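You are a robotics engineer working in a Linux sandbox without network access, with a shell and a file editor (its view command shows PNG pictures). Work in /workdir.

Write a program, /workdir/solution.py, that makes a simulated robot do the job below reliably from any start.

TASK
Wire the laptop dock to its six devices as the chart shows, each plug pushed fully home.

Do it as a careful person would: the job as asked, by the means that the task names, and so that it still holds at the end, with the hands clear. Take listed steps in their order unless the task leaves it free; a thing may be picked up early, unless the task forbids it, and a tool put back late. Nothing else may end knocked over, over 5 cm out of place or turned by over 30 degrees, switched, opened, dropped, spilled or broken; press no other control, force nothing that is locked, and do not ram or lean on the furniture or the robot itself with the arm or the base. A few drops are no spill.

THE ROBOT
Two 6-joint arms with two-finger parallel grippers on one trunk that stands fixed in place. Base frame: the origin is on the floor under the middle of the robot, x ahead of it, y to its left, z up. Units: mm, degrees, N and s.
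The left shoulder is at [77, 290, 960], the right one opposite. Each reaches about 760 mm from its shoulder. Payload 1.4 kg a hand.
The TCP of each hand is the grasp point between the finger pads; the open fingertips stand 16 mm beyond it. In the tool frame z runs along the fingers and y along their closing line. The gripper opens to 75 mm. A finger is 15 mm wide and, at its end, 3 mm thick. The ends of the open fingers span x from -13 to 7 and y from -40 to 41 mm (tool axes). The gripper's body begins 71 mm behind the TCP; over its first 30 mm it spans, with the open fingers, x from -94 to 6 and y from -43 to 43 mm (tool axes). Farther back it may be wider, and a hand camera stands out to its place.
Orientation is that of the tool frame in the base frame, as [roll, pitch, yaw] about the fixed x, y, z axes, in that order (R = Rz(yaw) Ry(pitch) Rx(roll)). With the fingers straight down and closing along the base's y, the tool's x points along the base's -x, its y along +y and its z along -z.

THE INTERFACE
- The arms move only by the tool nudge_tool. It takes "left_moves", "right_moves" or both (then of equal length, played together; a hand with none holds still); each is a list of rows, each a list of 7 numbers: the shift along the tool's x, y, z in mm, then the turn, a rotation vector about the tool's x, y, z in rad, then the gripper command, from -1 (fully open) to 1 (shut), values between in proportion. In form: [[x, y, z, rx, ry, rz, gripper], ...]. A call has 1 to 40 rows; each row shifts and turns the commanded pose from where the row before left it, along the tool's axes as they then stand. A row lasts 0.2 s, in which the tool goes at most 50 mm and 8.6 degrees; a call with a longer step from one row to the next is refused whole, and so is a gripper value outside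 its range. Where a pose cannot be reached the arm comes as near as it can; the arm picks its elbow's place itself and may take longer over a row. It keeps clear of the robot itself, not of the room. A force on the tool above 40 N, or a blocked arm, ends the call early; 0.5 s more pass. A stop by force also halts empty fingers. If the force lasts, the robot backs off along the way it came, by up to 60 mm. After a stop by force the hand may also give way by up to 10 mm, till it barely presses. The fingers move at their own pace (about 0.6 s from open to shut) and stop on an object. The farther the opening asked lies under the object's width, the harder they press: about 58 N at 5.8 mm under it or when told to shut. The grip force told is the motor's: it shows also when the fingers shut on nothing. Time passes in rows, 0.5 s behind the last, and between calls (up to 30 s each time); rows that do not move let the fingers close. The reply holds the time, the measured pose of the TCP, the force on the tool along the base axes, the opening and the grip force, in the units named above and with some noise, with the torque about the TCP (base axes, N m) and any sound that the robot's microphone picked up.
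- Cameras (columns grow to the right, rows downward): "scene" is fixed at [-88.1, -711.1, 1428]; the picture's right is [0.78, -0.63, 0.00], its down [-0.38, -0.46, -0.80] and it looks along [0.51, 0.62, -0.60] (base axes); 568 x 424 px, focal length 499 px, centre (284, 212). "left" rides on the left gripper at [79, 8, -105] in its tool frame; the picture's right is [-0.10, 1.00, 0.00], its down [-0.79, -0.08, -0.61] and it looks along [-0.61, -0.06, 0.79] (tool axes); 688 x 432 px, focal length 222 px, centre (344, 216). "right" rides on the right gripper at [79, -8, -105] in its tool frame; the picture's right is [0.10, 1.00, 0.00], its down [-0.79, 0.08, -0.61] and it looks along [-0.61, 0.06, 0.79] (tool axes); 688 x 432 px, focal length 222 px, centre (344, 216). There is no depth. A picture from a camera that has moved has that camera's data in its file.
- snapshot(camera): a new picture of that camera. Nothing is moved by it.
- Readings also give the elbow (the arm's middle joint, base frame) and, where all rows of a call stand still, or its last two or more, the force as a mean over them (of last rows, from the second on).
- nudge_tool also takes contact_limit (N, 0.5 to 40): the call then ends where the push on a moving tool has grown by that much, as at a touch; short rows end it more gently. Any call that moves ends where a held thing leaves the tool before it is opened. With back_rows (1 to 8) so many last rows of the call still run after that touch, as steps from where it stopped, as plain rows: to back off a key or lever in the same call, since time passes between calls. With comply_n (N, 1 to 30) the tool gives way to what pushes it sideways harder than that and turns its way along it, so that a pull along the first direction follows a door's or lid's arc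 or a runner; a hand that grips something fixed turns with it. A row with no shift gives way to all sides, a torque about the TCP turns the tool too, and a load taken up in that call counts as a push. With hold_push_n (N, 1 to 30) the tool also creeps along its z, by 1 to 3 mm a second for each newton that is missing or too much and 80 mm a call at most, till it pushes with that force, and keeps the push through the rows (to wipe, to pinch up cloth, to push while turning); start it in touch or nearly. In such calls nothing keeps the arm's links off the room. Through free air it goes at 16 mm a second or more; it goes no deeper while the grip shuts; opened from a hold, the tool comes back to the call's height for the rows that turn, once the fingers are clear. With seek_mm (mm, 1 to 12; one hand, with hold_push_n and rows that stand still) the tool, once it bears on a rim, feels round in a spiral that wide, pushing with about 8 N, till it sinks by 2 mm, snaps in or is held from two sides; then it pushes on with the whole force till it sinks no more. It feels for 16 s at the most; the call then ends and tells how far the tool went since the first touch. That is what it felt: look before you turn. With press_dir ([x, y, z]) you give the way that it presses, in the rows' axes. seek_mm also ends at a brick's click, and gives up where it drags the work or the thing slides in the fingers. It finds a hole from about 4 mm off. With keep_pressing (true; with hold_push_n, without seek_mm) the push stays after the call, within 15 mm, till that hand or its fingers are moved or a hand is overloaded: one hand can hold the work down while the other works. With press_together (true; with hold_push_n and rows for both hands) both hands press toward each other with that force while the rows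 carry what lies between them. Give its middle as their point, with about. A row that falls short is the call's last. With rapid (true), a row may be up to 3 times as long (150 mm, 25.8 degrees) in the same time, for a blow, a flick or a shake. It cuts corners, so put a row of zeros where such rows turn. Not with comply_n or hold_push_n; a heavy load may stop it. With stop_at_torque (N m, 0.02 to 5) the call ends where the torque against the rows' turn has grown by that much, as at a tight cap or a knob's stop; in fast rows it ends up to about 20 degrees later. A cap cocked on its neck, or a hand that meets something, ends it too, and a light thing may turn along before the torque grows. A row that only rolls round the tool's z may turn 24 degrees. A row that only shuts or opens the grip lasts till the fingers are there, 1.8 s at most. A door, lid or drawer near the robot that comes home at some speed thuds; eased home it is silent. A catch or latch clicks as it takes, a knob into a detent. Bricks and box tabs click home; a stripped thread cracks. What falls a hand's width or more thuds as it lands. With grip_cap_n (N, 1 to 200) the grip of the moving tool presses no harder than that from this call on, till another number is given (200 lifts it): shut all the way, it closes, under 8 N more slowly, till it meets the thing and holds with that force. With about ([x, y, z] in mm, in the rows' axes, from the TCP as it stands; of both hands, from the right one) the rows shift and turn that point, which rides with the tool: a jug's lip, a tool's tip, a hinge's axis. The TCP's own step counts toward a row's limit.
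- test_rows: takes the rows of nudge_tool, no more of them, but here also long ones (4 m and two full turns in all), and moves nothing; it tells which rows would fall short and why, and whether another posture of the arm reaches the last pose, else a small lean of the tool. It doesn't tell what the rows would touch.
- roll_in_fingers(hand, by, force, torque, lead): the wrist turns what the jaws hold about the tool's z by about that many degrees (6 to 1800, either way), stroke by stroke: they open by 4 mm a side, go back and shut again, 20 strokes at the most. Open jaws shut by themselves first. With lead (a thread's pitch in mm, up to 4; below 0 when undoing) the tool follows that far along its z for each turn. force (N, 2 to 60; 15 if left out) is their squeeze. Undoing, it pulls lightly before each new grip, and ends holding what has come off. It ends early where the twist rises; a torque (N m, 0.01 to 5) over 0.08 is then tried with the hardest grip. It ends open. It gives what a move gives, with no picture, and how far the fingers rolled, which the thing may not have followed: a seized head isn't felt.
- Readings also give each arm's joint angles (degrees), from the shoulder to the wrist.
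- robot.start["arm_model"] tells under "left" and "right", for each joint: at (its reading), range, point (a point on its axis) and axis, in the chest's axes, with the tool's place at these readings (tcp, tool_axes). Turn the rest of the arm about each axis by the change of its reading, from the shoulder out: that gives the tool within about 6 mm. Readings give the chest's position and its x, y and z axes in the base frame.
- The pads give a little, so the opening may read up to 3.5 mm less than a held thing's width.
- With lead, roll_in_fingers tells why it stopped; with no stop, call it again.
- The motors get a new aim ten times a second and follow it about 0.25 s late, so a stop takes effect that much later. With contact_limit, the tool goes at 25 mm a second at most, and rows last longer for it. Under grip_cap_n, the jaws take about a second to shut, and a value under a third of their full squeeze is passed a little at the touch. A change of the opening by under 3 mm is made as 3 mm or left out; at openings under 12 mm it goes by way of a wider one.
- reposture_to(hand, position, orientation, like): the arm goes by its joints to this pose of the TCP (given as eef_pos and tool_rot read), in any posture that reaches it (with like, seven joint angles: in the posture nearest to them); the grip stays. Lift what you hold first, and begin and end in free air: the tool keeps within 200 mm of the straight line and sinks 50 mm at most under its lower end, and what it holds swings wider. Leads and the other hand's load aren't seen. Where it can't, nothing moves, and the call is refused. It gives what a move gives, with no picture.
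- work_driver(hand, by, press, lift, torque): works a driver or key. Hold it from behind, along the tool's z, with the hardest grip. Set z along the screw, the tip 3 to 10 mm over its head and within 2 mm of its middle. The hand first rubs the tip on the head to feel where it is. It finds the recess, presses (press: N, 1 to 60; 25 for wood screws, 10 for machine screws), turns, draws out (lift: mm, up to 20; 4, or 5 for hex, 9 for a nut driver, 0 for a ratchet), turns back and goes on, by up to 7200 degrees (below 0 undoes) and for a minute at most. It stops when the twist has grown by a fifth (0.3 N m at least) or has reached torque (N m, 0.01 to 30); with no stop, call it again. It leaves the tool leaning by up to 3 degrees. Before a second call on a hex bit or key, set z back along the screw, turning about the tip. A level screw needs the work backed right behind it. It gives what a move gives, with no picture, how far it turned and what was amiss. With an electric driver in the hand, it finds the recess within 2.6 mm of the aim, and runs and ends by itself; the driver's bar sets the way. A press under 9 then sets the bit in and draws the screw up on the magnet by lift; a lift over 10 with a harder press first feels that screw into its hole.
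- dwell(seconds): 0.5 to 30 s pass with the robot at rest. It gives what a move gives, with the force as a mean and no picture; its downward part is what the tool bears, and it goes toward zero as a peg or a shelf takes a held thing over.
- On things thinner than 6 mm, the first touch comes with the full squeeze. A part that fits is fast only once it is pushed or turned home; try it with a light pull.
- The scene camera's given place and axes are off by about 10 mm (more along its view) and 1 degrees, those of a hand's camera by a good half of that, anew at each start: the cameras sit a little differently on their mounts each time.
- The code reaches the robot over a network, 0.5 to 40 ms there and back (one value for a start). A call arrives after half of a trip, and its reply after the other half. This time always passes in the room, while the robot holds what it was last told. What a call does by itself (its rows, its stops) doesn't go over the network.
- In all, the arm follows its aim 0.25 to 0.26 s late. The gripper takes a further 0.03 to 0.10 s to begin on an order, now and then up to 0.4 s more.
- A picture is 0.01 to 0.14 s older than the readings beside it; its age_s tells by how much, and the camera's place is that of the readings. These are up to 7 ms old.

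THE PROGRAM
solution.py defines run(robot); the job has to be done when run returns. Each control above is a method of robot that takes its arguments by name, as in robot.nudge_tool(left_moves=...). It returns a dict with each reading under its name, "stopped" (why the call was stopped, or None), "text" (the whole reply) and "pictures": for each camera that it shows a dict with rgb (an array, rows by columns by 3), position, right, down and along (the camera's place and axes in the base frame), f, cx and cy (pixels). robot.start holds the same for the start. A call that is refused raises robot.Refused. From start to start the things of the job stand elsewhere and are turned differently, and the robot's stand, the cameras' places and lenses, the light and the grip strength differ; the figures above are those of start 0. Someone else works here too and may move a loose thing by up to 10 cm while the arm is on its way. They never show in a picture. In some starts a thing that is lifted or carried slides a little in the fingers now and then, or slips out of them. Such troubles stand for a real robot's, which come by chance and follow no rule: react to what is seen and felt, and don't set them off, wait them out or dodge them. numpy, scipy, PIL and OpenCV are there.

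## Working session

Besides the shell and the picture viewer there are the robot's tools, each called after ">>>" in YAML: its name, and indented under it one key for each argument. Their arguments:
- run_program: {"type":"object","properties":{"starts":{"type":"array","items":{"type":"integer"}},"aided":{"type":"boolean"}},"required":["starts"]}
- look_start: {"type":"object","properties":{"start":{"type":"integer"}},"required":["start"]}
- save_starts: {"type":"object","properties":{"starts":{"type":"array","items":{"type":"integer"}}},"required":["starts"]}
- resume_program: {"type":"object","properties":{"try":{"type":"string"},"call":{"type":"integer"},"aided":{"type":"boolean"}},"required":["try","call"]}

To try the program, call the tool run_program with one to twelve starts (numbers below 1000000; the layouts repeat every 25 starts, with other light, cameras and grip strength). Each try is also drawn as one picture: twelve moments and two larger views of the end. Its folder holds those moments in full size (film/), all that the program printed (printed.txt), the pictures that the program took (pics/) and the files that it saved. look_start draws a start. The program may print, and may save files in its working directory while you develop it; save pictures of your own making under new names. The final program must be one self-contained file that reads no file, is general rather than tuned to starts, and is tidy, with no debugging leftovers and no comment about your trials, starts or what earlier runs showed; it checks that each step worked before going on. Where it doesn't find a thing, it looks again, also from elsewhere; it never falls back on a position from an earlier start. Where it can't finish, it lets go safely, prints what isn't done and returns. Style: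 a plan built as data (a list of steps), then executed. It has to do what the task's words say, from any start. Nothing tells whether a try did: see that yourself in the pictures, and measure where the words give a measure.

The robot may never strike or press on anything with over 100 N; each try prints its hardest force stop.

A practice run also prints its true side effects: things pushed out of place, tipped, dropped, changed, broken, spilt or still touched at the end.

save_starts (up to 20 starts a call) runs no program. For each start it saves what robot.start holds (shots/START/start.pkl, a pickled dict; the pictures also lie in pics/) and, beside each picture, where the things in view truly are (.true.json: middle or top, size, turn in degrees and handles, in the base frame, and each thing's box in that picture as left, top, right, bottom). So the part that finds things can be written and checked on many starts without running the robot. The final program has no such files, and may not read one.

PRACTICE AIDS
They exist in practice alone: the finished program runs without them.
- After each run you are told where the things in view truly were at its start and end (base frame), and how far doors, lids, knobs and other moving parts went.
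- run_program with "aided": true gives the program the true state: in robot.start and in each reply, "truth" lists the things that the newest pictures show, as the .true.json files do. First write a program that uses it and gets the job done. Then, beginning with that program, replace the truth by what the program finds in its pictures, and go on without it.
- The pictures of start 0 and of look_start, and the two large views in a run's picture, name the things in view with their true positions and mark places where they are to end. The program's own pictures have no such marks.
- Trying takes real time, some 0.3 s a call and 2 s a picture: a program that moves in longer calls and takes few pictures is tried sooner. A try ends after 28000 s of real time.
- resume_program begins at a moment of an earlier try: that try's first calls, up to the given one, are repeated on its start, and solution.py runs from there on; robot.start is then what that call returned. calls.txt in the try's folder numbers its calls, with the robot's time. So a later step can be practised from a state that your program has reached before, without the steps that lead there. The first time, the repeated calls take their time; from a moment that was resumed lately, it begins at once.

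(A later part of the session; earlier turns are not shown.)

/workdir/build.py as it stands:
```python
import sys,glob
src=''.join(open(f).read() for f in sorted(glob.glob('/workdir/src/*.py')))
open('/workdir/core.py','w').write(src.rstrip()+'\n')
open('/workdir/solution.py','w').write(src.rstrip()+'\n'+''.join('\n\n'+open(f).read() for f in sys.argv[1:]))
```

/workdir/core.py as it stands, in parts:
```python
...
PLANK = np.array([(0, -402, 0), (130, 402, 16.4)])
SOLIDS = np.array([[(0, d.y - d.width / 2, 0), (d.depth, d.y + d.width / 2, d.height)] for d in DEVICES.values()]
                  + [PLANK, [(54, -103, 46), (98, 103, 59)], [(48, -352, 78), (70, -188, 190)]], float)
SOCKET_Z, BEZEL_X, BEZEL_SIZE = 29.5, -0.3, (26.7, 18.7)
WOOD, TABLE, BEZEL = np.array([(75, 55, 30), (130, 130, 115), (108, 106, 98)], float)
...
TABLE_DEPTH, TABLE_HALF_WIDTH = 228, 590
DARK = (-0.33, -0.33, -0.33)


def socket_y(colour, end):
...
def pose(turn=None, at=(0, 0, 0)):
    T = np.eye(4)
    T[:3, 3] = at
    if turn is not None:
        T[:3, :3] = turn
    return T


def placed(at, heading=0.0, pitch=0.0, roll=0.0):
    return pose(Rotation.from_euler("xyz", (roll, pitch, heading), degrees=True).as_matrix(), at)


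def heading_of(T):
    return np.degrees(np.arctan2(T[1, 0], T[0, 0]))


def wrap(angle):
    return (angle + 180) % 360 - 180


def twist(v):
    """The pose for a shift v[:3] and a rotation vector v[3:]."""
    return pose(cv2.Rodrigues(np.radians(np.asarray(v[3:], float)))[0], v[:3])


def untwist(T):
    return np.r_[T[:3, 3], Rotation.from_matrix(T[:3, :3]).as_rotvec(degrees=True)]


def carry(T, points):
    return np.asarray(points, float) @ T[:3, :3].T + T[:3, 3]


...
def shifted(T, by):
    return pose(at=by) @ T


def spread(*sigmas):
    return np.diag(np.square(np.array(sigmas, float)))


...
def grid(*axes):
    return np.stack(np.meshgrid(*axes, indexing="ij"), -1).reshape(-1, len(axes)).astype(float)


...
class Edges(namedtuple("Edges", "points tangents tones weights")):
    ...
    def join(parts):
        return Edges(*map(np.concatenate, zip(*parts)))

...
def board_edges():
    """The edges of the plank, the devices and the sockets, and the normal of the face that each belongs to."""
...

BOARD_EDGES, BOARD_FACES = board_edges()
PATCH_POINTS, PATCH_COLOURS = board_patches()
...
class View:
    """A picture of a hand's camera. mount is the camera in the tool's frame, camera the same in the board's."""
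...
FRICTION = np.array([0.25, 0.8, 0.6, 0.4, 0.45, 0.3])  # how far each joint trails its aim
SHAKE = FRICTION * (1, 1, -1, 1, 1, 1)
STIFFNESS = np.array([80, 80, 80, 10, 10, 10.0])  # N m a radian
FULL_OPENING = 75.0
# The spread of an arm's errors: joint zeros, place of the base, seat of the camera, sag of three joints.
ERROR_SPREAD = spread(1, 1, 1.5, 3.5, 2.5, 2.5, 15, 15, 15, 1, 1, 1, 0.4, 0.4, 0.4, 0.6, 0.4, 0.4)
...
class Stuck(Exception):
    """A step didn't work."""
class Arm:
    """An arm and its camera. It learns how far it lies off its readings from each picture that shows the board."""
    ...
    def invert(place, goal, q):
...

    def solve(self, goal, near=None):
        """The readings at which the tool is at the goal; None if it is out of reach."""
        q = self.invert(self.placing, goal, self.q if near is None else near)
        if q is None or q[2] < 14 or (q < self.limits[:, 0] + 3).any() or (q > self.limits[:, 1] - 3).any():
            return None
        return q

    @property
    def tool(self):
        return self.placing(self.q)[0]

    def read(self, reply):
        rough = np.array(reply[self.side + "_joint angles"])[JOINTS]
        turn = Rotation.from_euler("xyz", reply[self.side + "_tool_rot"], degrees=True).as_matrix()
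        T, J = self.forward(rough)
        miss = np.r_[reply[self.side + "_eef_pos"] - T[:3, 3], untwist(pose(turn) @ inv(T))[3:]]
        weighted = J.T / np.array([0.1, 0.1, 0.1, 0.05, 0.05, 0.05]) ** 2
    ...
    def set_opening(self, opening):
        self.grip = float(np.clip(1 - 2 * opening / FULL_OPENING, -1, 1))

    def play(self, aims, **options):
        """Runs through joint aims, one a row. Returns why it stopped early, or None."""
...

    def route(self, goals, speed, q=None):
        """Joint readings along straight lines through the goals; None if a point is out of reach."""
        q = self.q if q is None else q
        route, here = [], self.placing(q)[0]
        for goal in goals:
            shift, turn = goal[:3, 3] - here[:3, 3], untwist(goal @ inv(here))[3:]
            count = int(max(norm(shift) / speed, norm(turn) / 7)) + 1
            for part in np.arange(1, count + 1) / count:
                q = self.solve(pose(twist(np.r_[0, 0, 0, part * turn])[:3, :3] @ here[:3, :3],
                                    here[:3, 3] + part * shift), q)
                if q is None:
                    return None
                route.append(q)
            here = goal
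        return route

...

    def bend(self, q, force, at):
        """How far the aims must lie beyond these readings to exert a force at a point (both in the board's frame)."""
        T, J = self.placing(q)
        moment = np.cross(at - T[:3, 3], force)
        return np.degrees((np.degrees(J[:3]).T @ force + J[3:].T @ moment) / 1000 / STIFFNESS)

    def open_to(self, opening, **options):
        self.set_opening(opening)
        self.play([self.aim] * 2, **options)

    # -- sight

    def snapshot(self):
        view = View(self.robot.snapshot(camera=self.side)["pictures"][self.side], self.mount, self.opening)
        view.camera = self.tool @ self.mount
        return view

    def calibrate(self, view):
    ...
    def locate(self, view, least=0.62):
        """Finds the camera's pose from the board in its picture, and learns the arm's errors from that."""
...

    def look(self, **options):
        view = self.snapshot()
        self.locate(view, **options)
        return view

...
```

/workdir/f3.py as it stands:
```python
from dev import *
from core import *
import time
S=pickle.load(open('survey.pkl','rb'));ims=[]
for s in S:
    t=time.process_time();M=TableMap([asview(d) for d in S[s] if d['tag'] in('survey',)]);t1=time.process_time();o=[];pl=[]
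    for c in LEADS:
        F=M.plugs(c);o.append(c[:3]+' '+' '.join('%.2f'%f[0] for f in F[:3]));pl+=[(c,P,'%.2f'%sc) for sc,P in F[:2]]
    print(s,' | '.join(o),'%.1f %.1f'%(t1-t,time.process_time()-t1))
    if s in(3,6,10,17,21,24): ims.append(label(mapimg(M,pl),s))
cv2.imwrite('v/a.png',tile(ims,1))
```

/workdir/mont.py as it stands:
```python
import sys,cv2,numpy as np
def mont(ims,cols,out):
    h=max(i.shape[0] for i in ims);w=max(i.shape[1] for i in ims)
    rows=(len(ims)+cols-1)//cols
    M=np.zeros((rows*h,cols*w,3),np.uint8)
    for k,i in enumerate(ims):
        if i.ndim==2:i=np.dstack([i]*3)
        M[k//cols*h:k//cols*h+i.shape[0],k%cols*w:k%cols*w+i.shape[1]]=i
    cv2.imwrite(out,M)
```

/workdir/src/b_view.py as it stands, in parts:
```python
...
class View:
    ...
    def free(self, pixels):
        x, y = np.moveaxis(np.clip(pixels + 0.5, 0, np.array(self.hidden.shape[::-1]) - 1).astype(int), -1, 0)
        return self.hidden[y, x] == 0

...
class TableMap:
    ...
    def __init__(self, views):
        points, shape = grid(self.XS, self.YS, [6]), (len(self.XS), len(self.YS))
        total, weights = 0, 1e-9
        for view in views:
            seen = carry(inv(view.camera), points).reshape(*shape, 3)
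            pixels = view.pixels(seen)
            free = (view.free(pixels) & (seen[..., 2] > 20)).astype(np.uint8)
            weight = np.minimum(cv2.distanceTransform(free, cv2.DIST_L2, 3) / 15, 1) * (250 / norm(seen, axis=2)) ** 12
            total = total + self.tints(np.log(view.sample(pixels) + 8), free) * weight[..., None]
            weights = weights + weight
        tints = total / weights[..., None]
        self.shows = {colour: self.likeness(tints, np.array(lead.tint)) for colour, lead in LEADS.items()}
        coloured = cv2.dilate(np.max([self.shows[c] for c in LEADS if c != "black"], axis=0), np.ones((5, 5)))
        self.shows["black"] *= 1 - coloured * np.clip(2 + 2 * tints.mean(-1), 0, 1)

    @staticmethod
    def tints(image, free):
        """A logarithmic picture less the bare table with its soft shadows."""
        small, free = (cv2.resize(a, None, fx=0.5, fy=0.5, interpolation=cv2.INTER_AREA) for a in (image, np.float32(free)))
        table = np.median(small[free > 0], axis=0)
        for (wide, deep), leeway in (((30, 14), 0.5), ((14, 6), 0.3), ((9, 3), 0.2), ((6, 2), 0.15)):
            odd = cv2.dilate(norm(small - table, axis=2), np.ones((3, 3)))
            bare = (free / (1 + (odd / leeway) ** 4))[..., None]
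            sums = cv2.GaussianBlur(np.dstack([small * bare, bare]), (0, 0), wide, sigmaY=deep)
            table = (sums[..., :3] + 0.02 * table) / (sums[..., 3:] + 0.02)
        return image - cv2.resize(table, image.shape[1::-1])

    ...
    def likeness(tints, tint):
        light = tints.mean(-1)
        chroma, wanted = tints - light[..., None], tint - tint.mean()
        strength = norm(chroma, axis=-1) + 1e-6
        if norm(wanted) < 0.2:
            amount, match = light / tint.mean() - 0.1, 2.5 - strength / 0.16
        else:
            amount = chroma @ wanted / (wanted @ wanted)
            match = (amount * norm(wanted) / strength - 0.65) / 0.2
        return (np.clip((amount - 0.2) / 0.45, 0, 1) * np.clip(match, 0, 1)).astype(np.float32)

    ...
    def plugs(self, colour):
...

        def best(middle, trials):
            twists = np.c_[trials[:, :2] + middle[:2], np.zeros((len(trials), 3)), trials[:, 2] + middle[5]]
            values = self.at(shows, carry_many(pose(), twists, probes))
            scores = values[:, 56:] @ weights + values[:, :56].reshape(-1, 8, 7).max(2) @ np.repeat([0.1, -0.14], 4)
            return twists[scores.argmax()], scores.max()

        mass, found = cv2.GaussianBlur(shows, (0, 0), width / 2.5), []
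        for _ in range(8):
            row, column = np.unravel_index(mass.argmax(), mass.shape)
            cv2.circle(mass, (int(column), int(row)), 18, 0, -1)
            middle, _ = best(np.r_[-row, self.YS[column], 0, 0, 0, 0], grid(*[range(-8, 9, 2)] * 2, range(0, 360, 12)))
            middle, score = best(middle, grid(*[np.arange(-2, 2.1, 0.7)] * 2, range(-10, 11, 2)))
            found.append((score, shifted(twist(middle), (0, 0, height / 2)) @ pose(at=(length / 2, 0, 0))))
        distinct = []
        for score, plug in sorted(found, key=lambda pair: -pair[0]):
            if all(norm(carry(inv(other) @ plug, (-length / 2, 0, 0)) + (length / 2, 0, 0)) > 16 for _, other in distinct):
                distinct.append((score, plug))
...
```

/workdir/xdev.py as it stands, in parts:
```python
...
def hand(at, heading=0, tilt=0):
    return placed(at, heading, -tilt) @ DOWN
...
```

View /workdir/v/a.png

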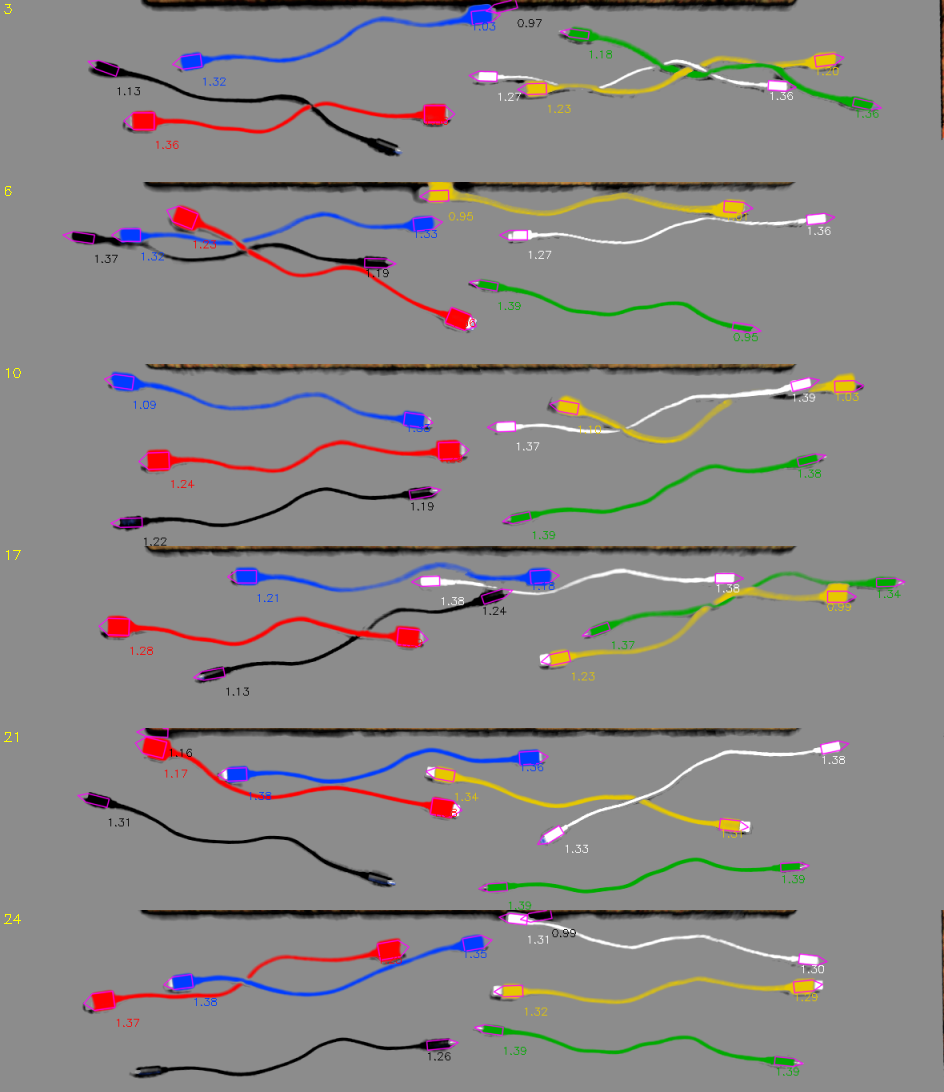

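```bash
cd /workdir && python3 - <<'E'
s=open('src/b_view.py').read()
s=s.replace('''    @staticmethod
    def tints(image, free):
        """A logarithmic picture less the bare table with its soft shadows."""
''','''    def tints(self, image, free):
        """A logarithmic picture less the bare table with its soft shadows and the board's shadow."""
        along = abs(self.YS) < PLANK[1, 1]
        clear = along & free[:26].all(0)
        if clear.sum() > 100:
            image[:25, along] -= np.median(image[:25, clear] - image[25, clear], axis=1, keepdims=True)
''').replace('''        coloured = cv2.dilate''','''        self.shows["black"][:4] = self.shows["yellow"][:4] = 0
        coloured = cv2.dilate''').replace("light / tint.mean() - 0.1, 2.5","light / tint.mean(), 2.5").replace("for _ in range(8):\n            row","for _ in range(14):\n            row")
open('src/b_view.py','w').write(s)
E
python3 build.py; sed -i 's/if s in(3,6,10,17,21,24)/if s in(2,6,7,8,21,24)/' f3.py; python3 f3.py
```

```text
1 bla 1.19 0.95 0.88 | yel 1.33 0.72 0.69 | blu 1.33 1.29 0.74 | whi 1.35 0.77 0.76 | red 1.38 1.17 0.62 | gre 1.37 0.89 0.83 0.4 1.0
2 bla 1.12 1.09 0.83 | yel 1.32 1.24 0.71 | blu 1.28 1.25 0.67 | whi 1.37 1.37 0.75 | red 1.36 1.32 0.60 | gre 1.40 1.39 0.85 0.5 0.9
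3 bla 1.07 1.06 1.05 | yel 1.23 1.20 0.84 | blu 1.32 1.02 0.67 | whi 1.39 1.28 0.75 | red 1.36 1.36 0.61 | gre 1.36 1.18 1.01 0.5 0.9
4 bla 1.15 1.11 0.81 | yel 1.23 1.16 0.65 | blu 1.19 0.97 0.77 | whi 1.38 1.35 0.80 | red 1.36 1.32 0.60 | gre 1.39 1.38 0.84 0.5 0.9
5 bla 1.13 1.10 0.89 | yel 1.38 1.26 0.71 | blu 1.38 1.37 0.71 | whi 1.40 1.31 0.76 | red 1.36 1.16 0.64 | gre 1.39 1.39 0.85 0.5 0.9
6 bla 1.30 1.17 0.89 | yel 1.01 0.98 0.72 | blu 1.33 1.32 0.63 | whi 1.39 1.30 0.72 | red 1.36 1.23 0.62 | gre 1.39 0.95 0.87 0.4 1.0
7 bla 1.17 1.02 0.86 | yel 1.24 1.18 0.66 | blu 1.39 1.31 0.68 | whi 1.40 1.32 0.95 | red 1.37 1.26 0.63 | gre 1.39 1.38 0.84 0.5 0.9
8 bla 1.23 1.10 0.80 | yel 1.35 1.32 0.73 | blu 1.38 1.34 0.68 | whi 1.37 1.32 0.78 | red 1.37 1.09 0.61 | gre 1.39 1.38 0.86 0.5 1.0
10 bla 1.18 1.11 0.83 | yel 1.10 1.03 0.78 | blu 1.33 1.09 0.70 | whi 1.39 1.37 0.76 | red 1.29 1.24 0.61 | gre 1.39 1.38 0.88 0.5 1.0
17 bla 1.17 1.13 0.85 | yel 1.23 0.99 0.75 | blu 1.21 1.18 0.67 | whi 1.39 1.39 0.84 | red 1.29 1.28 0.65 | gre 1.37 1.34 0.86 0.5 1.0
21 bla 1.20 0.95 0.87 | yel 1.34 1.31 0.76 | blu 1.38 1.36 0.68 | whi 1.39 1.34 0.78 | red 1.38 1.17 0.61 | gre 1.39 1.39 0.85 0.5 1.0
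24 bla 1.16 1.03 0.84 | yel 1.32 1.29 0.68 | blu 1.38 1.35 0.70 | whi 1.40 1.35 0.77 | red 1.37 1.25 0.60 | gre 1.39 1.39 0.83 0.5 0.9
```

View /workdir/v/a.png

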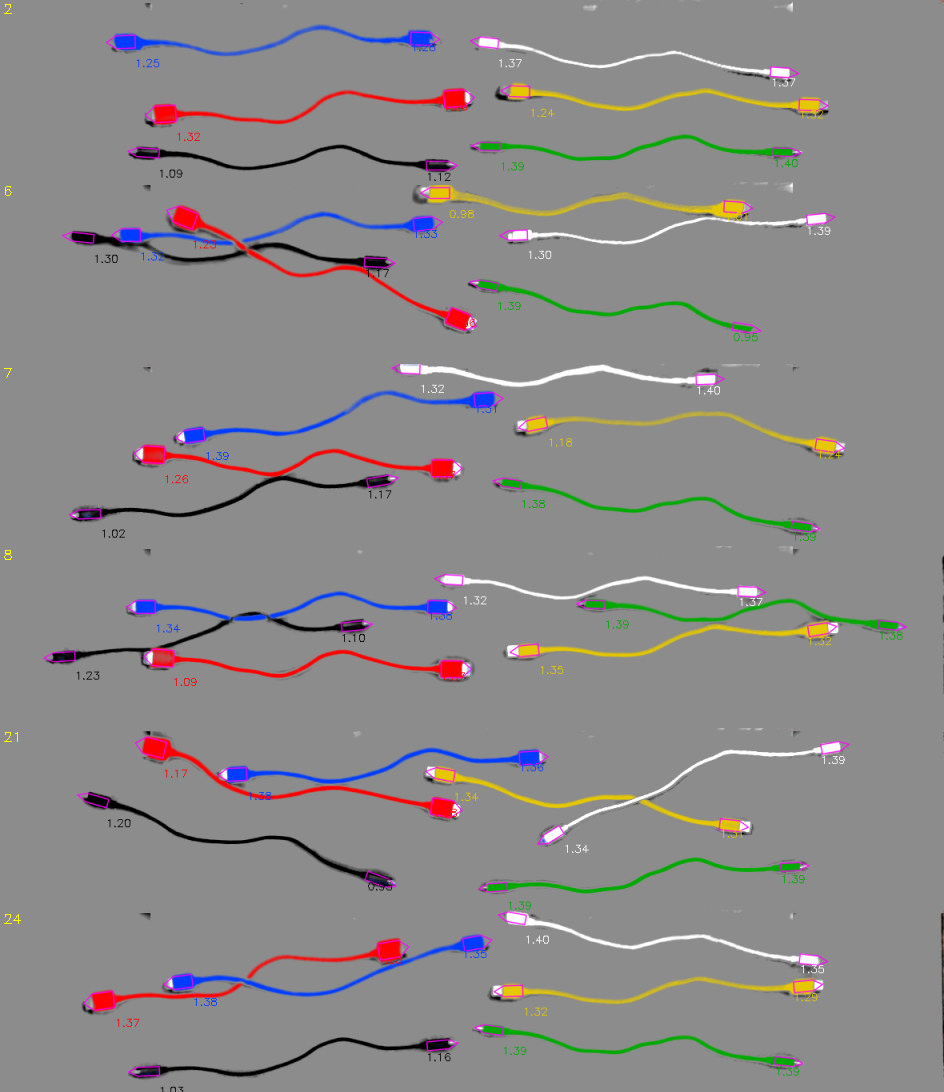

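```bash
cd /workdir && cat > s4.py <<'E'
from dev import *
import glob
ims=[]
for f in ('runs/006_start0/film/07_*.png','runs/009_start0/film/09_*.png'):
    a=cv2.imread(glob.glob(f)[0]);print(a.shape);ims.append(a)
cv2.imwrite('v/a.png',np.hstack([cv2.resize(a,(640,int(640*a.shape[0]/a.shape[1]))) for a in ims]))
E
python3 s4.py
```

```text
(400, 640, 3)
(400, 640, 3)
```

View /workdir/v/a.png

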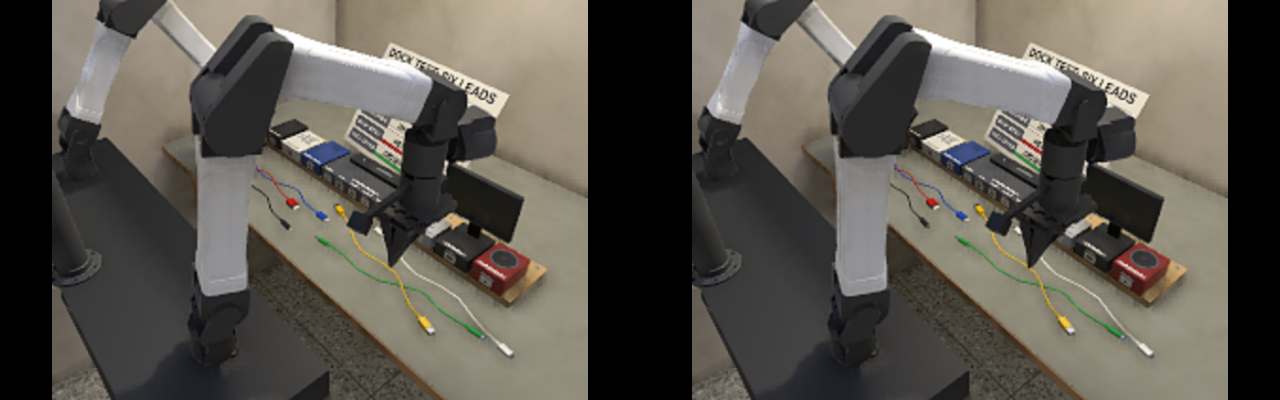

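```bash
cd /workdir && python3 - <<'E'
s=open('src/a_geometry.py').read()
s=s.replace('''def spread(*sigmas):''','''def hand(at, heading=0.0, tilt=0.0, lean=0.0):
    """The tool with its fingers down, their near corner at this point, and its camera looking along the heading."""
    return placed(at, heading, -tilt) @ placed((0, 0, 0), roll=lean) @ pose(np.diag([-1.0, 1, -1])) @ pose(at=-FINGERTIP)


def spread(*sigmas):''')
s=s.replace("DARK = (-0.33, -0.33, -0.33)\n","DARK = (-0.33, -0.33, -0.33)\nFINGERTIP = np.array([5.0, 0, 16])  # between the fingers' corners on the camera's side, in the tool's frame\n")
s=s.replace('''BOARD_EDGES, BOARD_FACES = board_edges()''','''def hand_points(opening):
    """Points on the outside of the fingers, the gripper's body and the camera, in the tool's frame."""
    z = np.arange(16, -57, -4.0)
    thick = opening / 2 + np.interp(-z, (-16, 11, 43, 56), (2.6, 7.5, 21, 27))
    far = -8 - 0.87 * (16 - z)
    fingers = np.vstack([np.c_[np.full(len(z), 5.0), thick, z], np.c_[(5 + far) / 2, (thick + opening / 2 + 3) / 2, z],
                         np.c_[far, np.full(len(z), opening / 2 + 3), z]])
    body = grid(np.linspace(-94, 20, 9), (-48, -24, 0, 24, 48), (-66, -100, -135))
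    camera = carry(placed((79, 0, -105), pitch=-37.5), grid((-20, 0, 20), (-28, -10, 10, 28), (-28, -12, 4)))
    return np.vstack([fingers, fingers * (1, -1, 1), body, camera])


def clearance(tool, opening):
    """How near the hand comes to the board or to the wall beside the table."""
    points = carry(tool, hand_points(opening))[:, None]
    gaps = norm(np.maximum(np.maximum(SOLIDS[:, 0] - points, points - SOLIDS[:, 1]), 0), axis=2)
    return min(gaps.min(), TABLE_HALF_WIDTH + 15 - points[..., 1].max())


BOARD_EDGES, BOARD_FACES = board_edges()''')
s=s.replace("SOCKET_Z, BEZEL_X, BEZEL_SIZE = 29.5, -0.3, (26.7, 18.7)","SOCKET_Z, BEZEL_X, BEZEL_SIZE = 29.5, -0.3, (26.7, 18.7)")
open('src/a_geometry.py','w').write(s)

s=open('src/c_arm.py').read()
a=s.index("    def route(self");b=s.index("    def bend(self")
s=s[:a]+'''    def route(self, goals, speed):
        """Joint readings along straight lines through the goals; None if a point is out of reach."""
        route, q, here = [], self.q, self.tool
        for goal in goals:
            headings = np.array([heading_of(T @ hand((0, 0, 0))) for T in (here, goal)])
            start, end = (placed((0, 0, 0), -h) @ pose(T[:3, :3]) for h, T in zip(headings, (here, goal)))
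            shift, swing, nod = goal[:3, 3] - here[:3, 3], headings[1] - headings[0], untwist(inv(start) @ end)
            count = int(max(norm(shift) / speed, np.hypot(swing, norm(nod)) / 7)) + 1
            for part in np.arange(1, count + 1) / count:
                q = self.solve(placed(here[:3, 3] + part * shift, headings[0] + part * swing) @ start @ twist(part * nod), q)
                if q is None:
                    return None
                route.append(q)
            here = goal
        return route

    def move(self, *goals, speed=30, shake=False, settle=False):
        """Moves through the goals. A slight shake, on the way or dying away at the end, frees the joints of friction."""
        route = self.route(goals, speed)
        if route is None:
            raise Stuck("it is out of the %s arm's reach" % self.side)
        ahead = FRICTION * np.clip(np.diff([self.q] + route, axis=0) / 0.3, -1, 1)
        offsets = [0.3 * a + SHAKE * (-1) ** i for i, a in enumerate(ahead)] if shake else list(0.7 * ahead)
        if settle:
            offsets[-1:] = [SHAKE * size * (-1) ** i for i, size in enumerate(np.linspace(1.9, 0.7, 7))]
        if shake or settle:
            offsets.append(0)
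        route += route[-1:] * (len(offsets) - len(route))
        stopped = self.play([q + self.bias + offset for q, offset in zip(route, offsets)])
        if stopped:
            raise Stuck(stopped)
        if settle:
            self.bias += 0.4 * np.clip(route[-1] - self.q, -0.5, 0.5)

    def travel(self, goal):
        """Goes to the goal at a safe height, joint by joint where no straight way leads there."""
        over = [shifted(T, (min(0, -90 - T[0, 3]) if T[2, 3] < 90 else 0, 0, max(0, SAFE_HEIGHT - T[2, 3])))
                for T in (self.tool, goal)]
        rise = shifted(self.tool, (0, 0, max(0, 70 - self.tool[2, 3])))
        if self.route([rise, *over, goal], 42):
            return self.move(rise, *over, goal, speed=42)
        self.move(rise)
        q = self.solve(shifted(goal, (0, 0, max(0, 70 - goal[2, 3]))), self.rest)
        if q is None or self.play([(q + self.q) / 2 + (0, -8, 0, 0, 0, 0), q + self.bias]):
            raise Stuck("the %s arm finds no way there" % self.side)
        self.move(goal)

'''+s[b:]
s=s.replace("FULL_OPENING = 75.0\n","FULL_OPENING, SAFE_HEIGHT = 75.0, 110.0\n")
s=s.replace('''    def open_to(self, opening, **options):
        self.set_opening(opening)
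        self.play([self.aim] * 2, **options)
''','''    def open_to(self, opening):
        self.set_opening(opening)
        self.play([self.aim])
''')
s=s.replace('''    def snapshot(self):
        view = View(self.robot.snapshot(camera=self.side)["pictures"][self.side], self.mount, self.opening)
        view.camera = self.tool @ self.mount
        return view
''','''    def snapshot(self):
        view = View(self.robot.snapshot(camera=self.side)["pictures"][self.side], self.mount, self.opening)
        view.camera = self.tool @ self.mount
        return view
''').replace('''    def look(self, **options):
        view = self.snapshot()
        self.locate(view, **options)
''','''    def look(self):
        view = self.snapshot()
        self.locate(view)
''')
s=s.replace("    def solve(self, goal, near=None):","    def solve(self, goal, near):").replace("self.invert(self.placing, goal, self.q if near is None else near)","self.invert(self.placing, goal, near)")
s=s.replace('''    @property
    def tool(self):''','''    def reaches(self, goal, spare=3):
        """Whether the tool gets to the goal with the elbow still bent and some turn left in each joint."""
        bearing = np.degrees(np.arctan2(*(carry(inv(self.to_board), goal[:3, 3]) - self.pivots[0])[1::-1]))
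        q = self.solve(goal, np.array([bearing, 30, 100, 35, 90, wrap(bearing + heading_of(goal @ hand((0, 0, 0))))]))
        return q is not None and q[2] > 14 + 3 * spare and (np.minimum(q - self.limits[:, 0], self.limits[:, 1] - q) > 3 + spare).all()

    @property
    def tool(self):''')
open('src/c_arm.py','w').write(s)
E
python3 build.py; cat > t4.py <<'E'
from dev import *
from core import *
class Rb: pass
r=Rb();r.start=pickle.load(open('shots/0/start.pkl','rb'))
for side in ('left','right'):
  A=Arm(r,side);A.to_board=inv(pose(at=(0,0,740)))
  for at,h,t in (((400,300,0),0,30),((400,300,0),60,30),((400,100,0),0,30),((400,-100,0),-60,30)):
    q=A.solve(hand(at,h,t),A.rest);print(side,at,h,q,A.reaches(hand(at,h,t)))
  print(A.pivots[0],untwist(A.mount))
A=Arm(r,'left');A.to_board=inv(pose(at=(0,0,740)))
for t in (30,20,0):
  print('tilt',t)
  for x in (250,350,450,540):
    o=[]
    for y in (-250,-150,-50,50,150,250,350,450,550):
        hs=[h for h in range(-175,180,5) if A.reaches(hand((x,y,0),h,t))];o.append('%4d..%-4d'%(min(hs),max(hs)) if hs else '    --    ')
    print(x,' '.join(o))
E
python3 t4.py
```

```text
left (400, 300, 0) 0 [ -0.05  23.22 139.48 -12.71  89.99  -0.02] True
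left (400, 300, 0) 60 [  7.58  28.4  126.91  12.28 117.53  64.54] True
left (400, 100, 0) 0 [ 34.45  32.15 121.97   0.42 106.44  30.73] True
left (400, -100, 0) -60 [48.56 51.98 84.35 14.17 84.32 -9.92] True
[ 60.12 299.88 919.  ] [  79.35    7.16 -104.81  -28.43  -31.42   91.85]
right (400, 300, 0) 0 None False
right (400, 300, 0) 60 None False
right (400, 100, 0) 0 [ 53.96  57.78  71.37  32.08 113.84  49.93] True
right (400, -100, 0) -60 [ 37.52  44.02  97.23  43.06 119.72  98.64] True
[  59.88 -300.12  919.  ] [  78.82   -8.6  -105.39  -30.48  -27.83   81.2 ]
tilt 30
250 -105..-20  -110..35   -115..40   -125..45   -135..60   -110..80    -80..110   -60..135   -45..125 
350     --     -120..25   -130..50   -135..60   -125..70   -110..90    -90..110   -70..125   -60..135 
450     --      -90..-10  -130..50   -135..70   -120..80   -105..95    -95..105   -80..120   -70..135 
540     --         --      -80..5    -105..50   -120..85   -105..95    -95..105   -85..120   -50..105 
tilt 20
250     --     -110..40   -115..45   -125..55   -140..65   -120..90    -90..120   -65..140   -55..125 
350     --     -120..25   -125..55   -135..65   -135..80   -115..95    -95..115   -80..135   -65..135 
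450     --         --     -135..55   -140..75   -125..85   -115..100  -100..115   -85..125   -75..140 
540     --         --         --     -105..50   -125..90   -110..100  -100..110   -90..125   -45..105 
tilt 0
250     --     -110..50   -115..55   -125..65   -140..80   -140..110  -110..140   -80..140   -65..125 
350     --       40..55   -125..65   -135..75   -145..90   -130..110  -110..130   -90..145   -75..135 
450     --         --     -135..75   -145..80   -135..95   -125..110  -110..125   -95..135   -80..145 
540     --         --         --     -140..85   -130..95   -120..110  -110..120   -95..130   -85..140 
```

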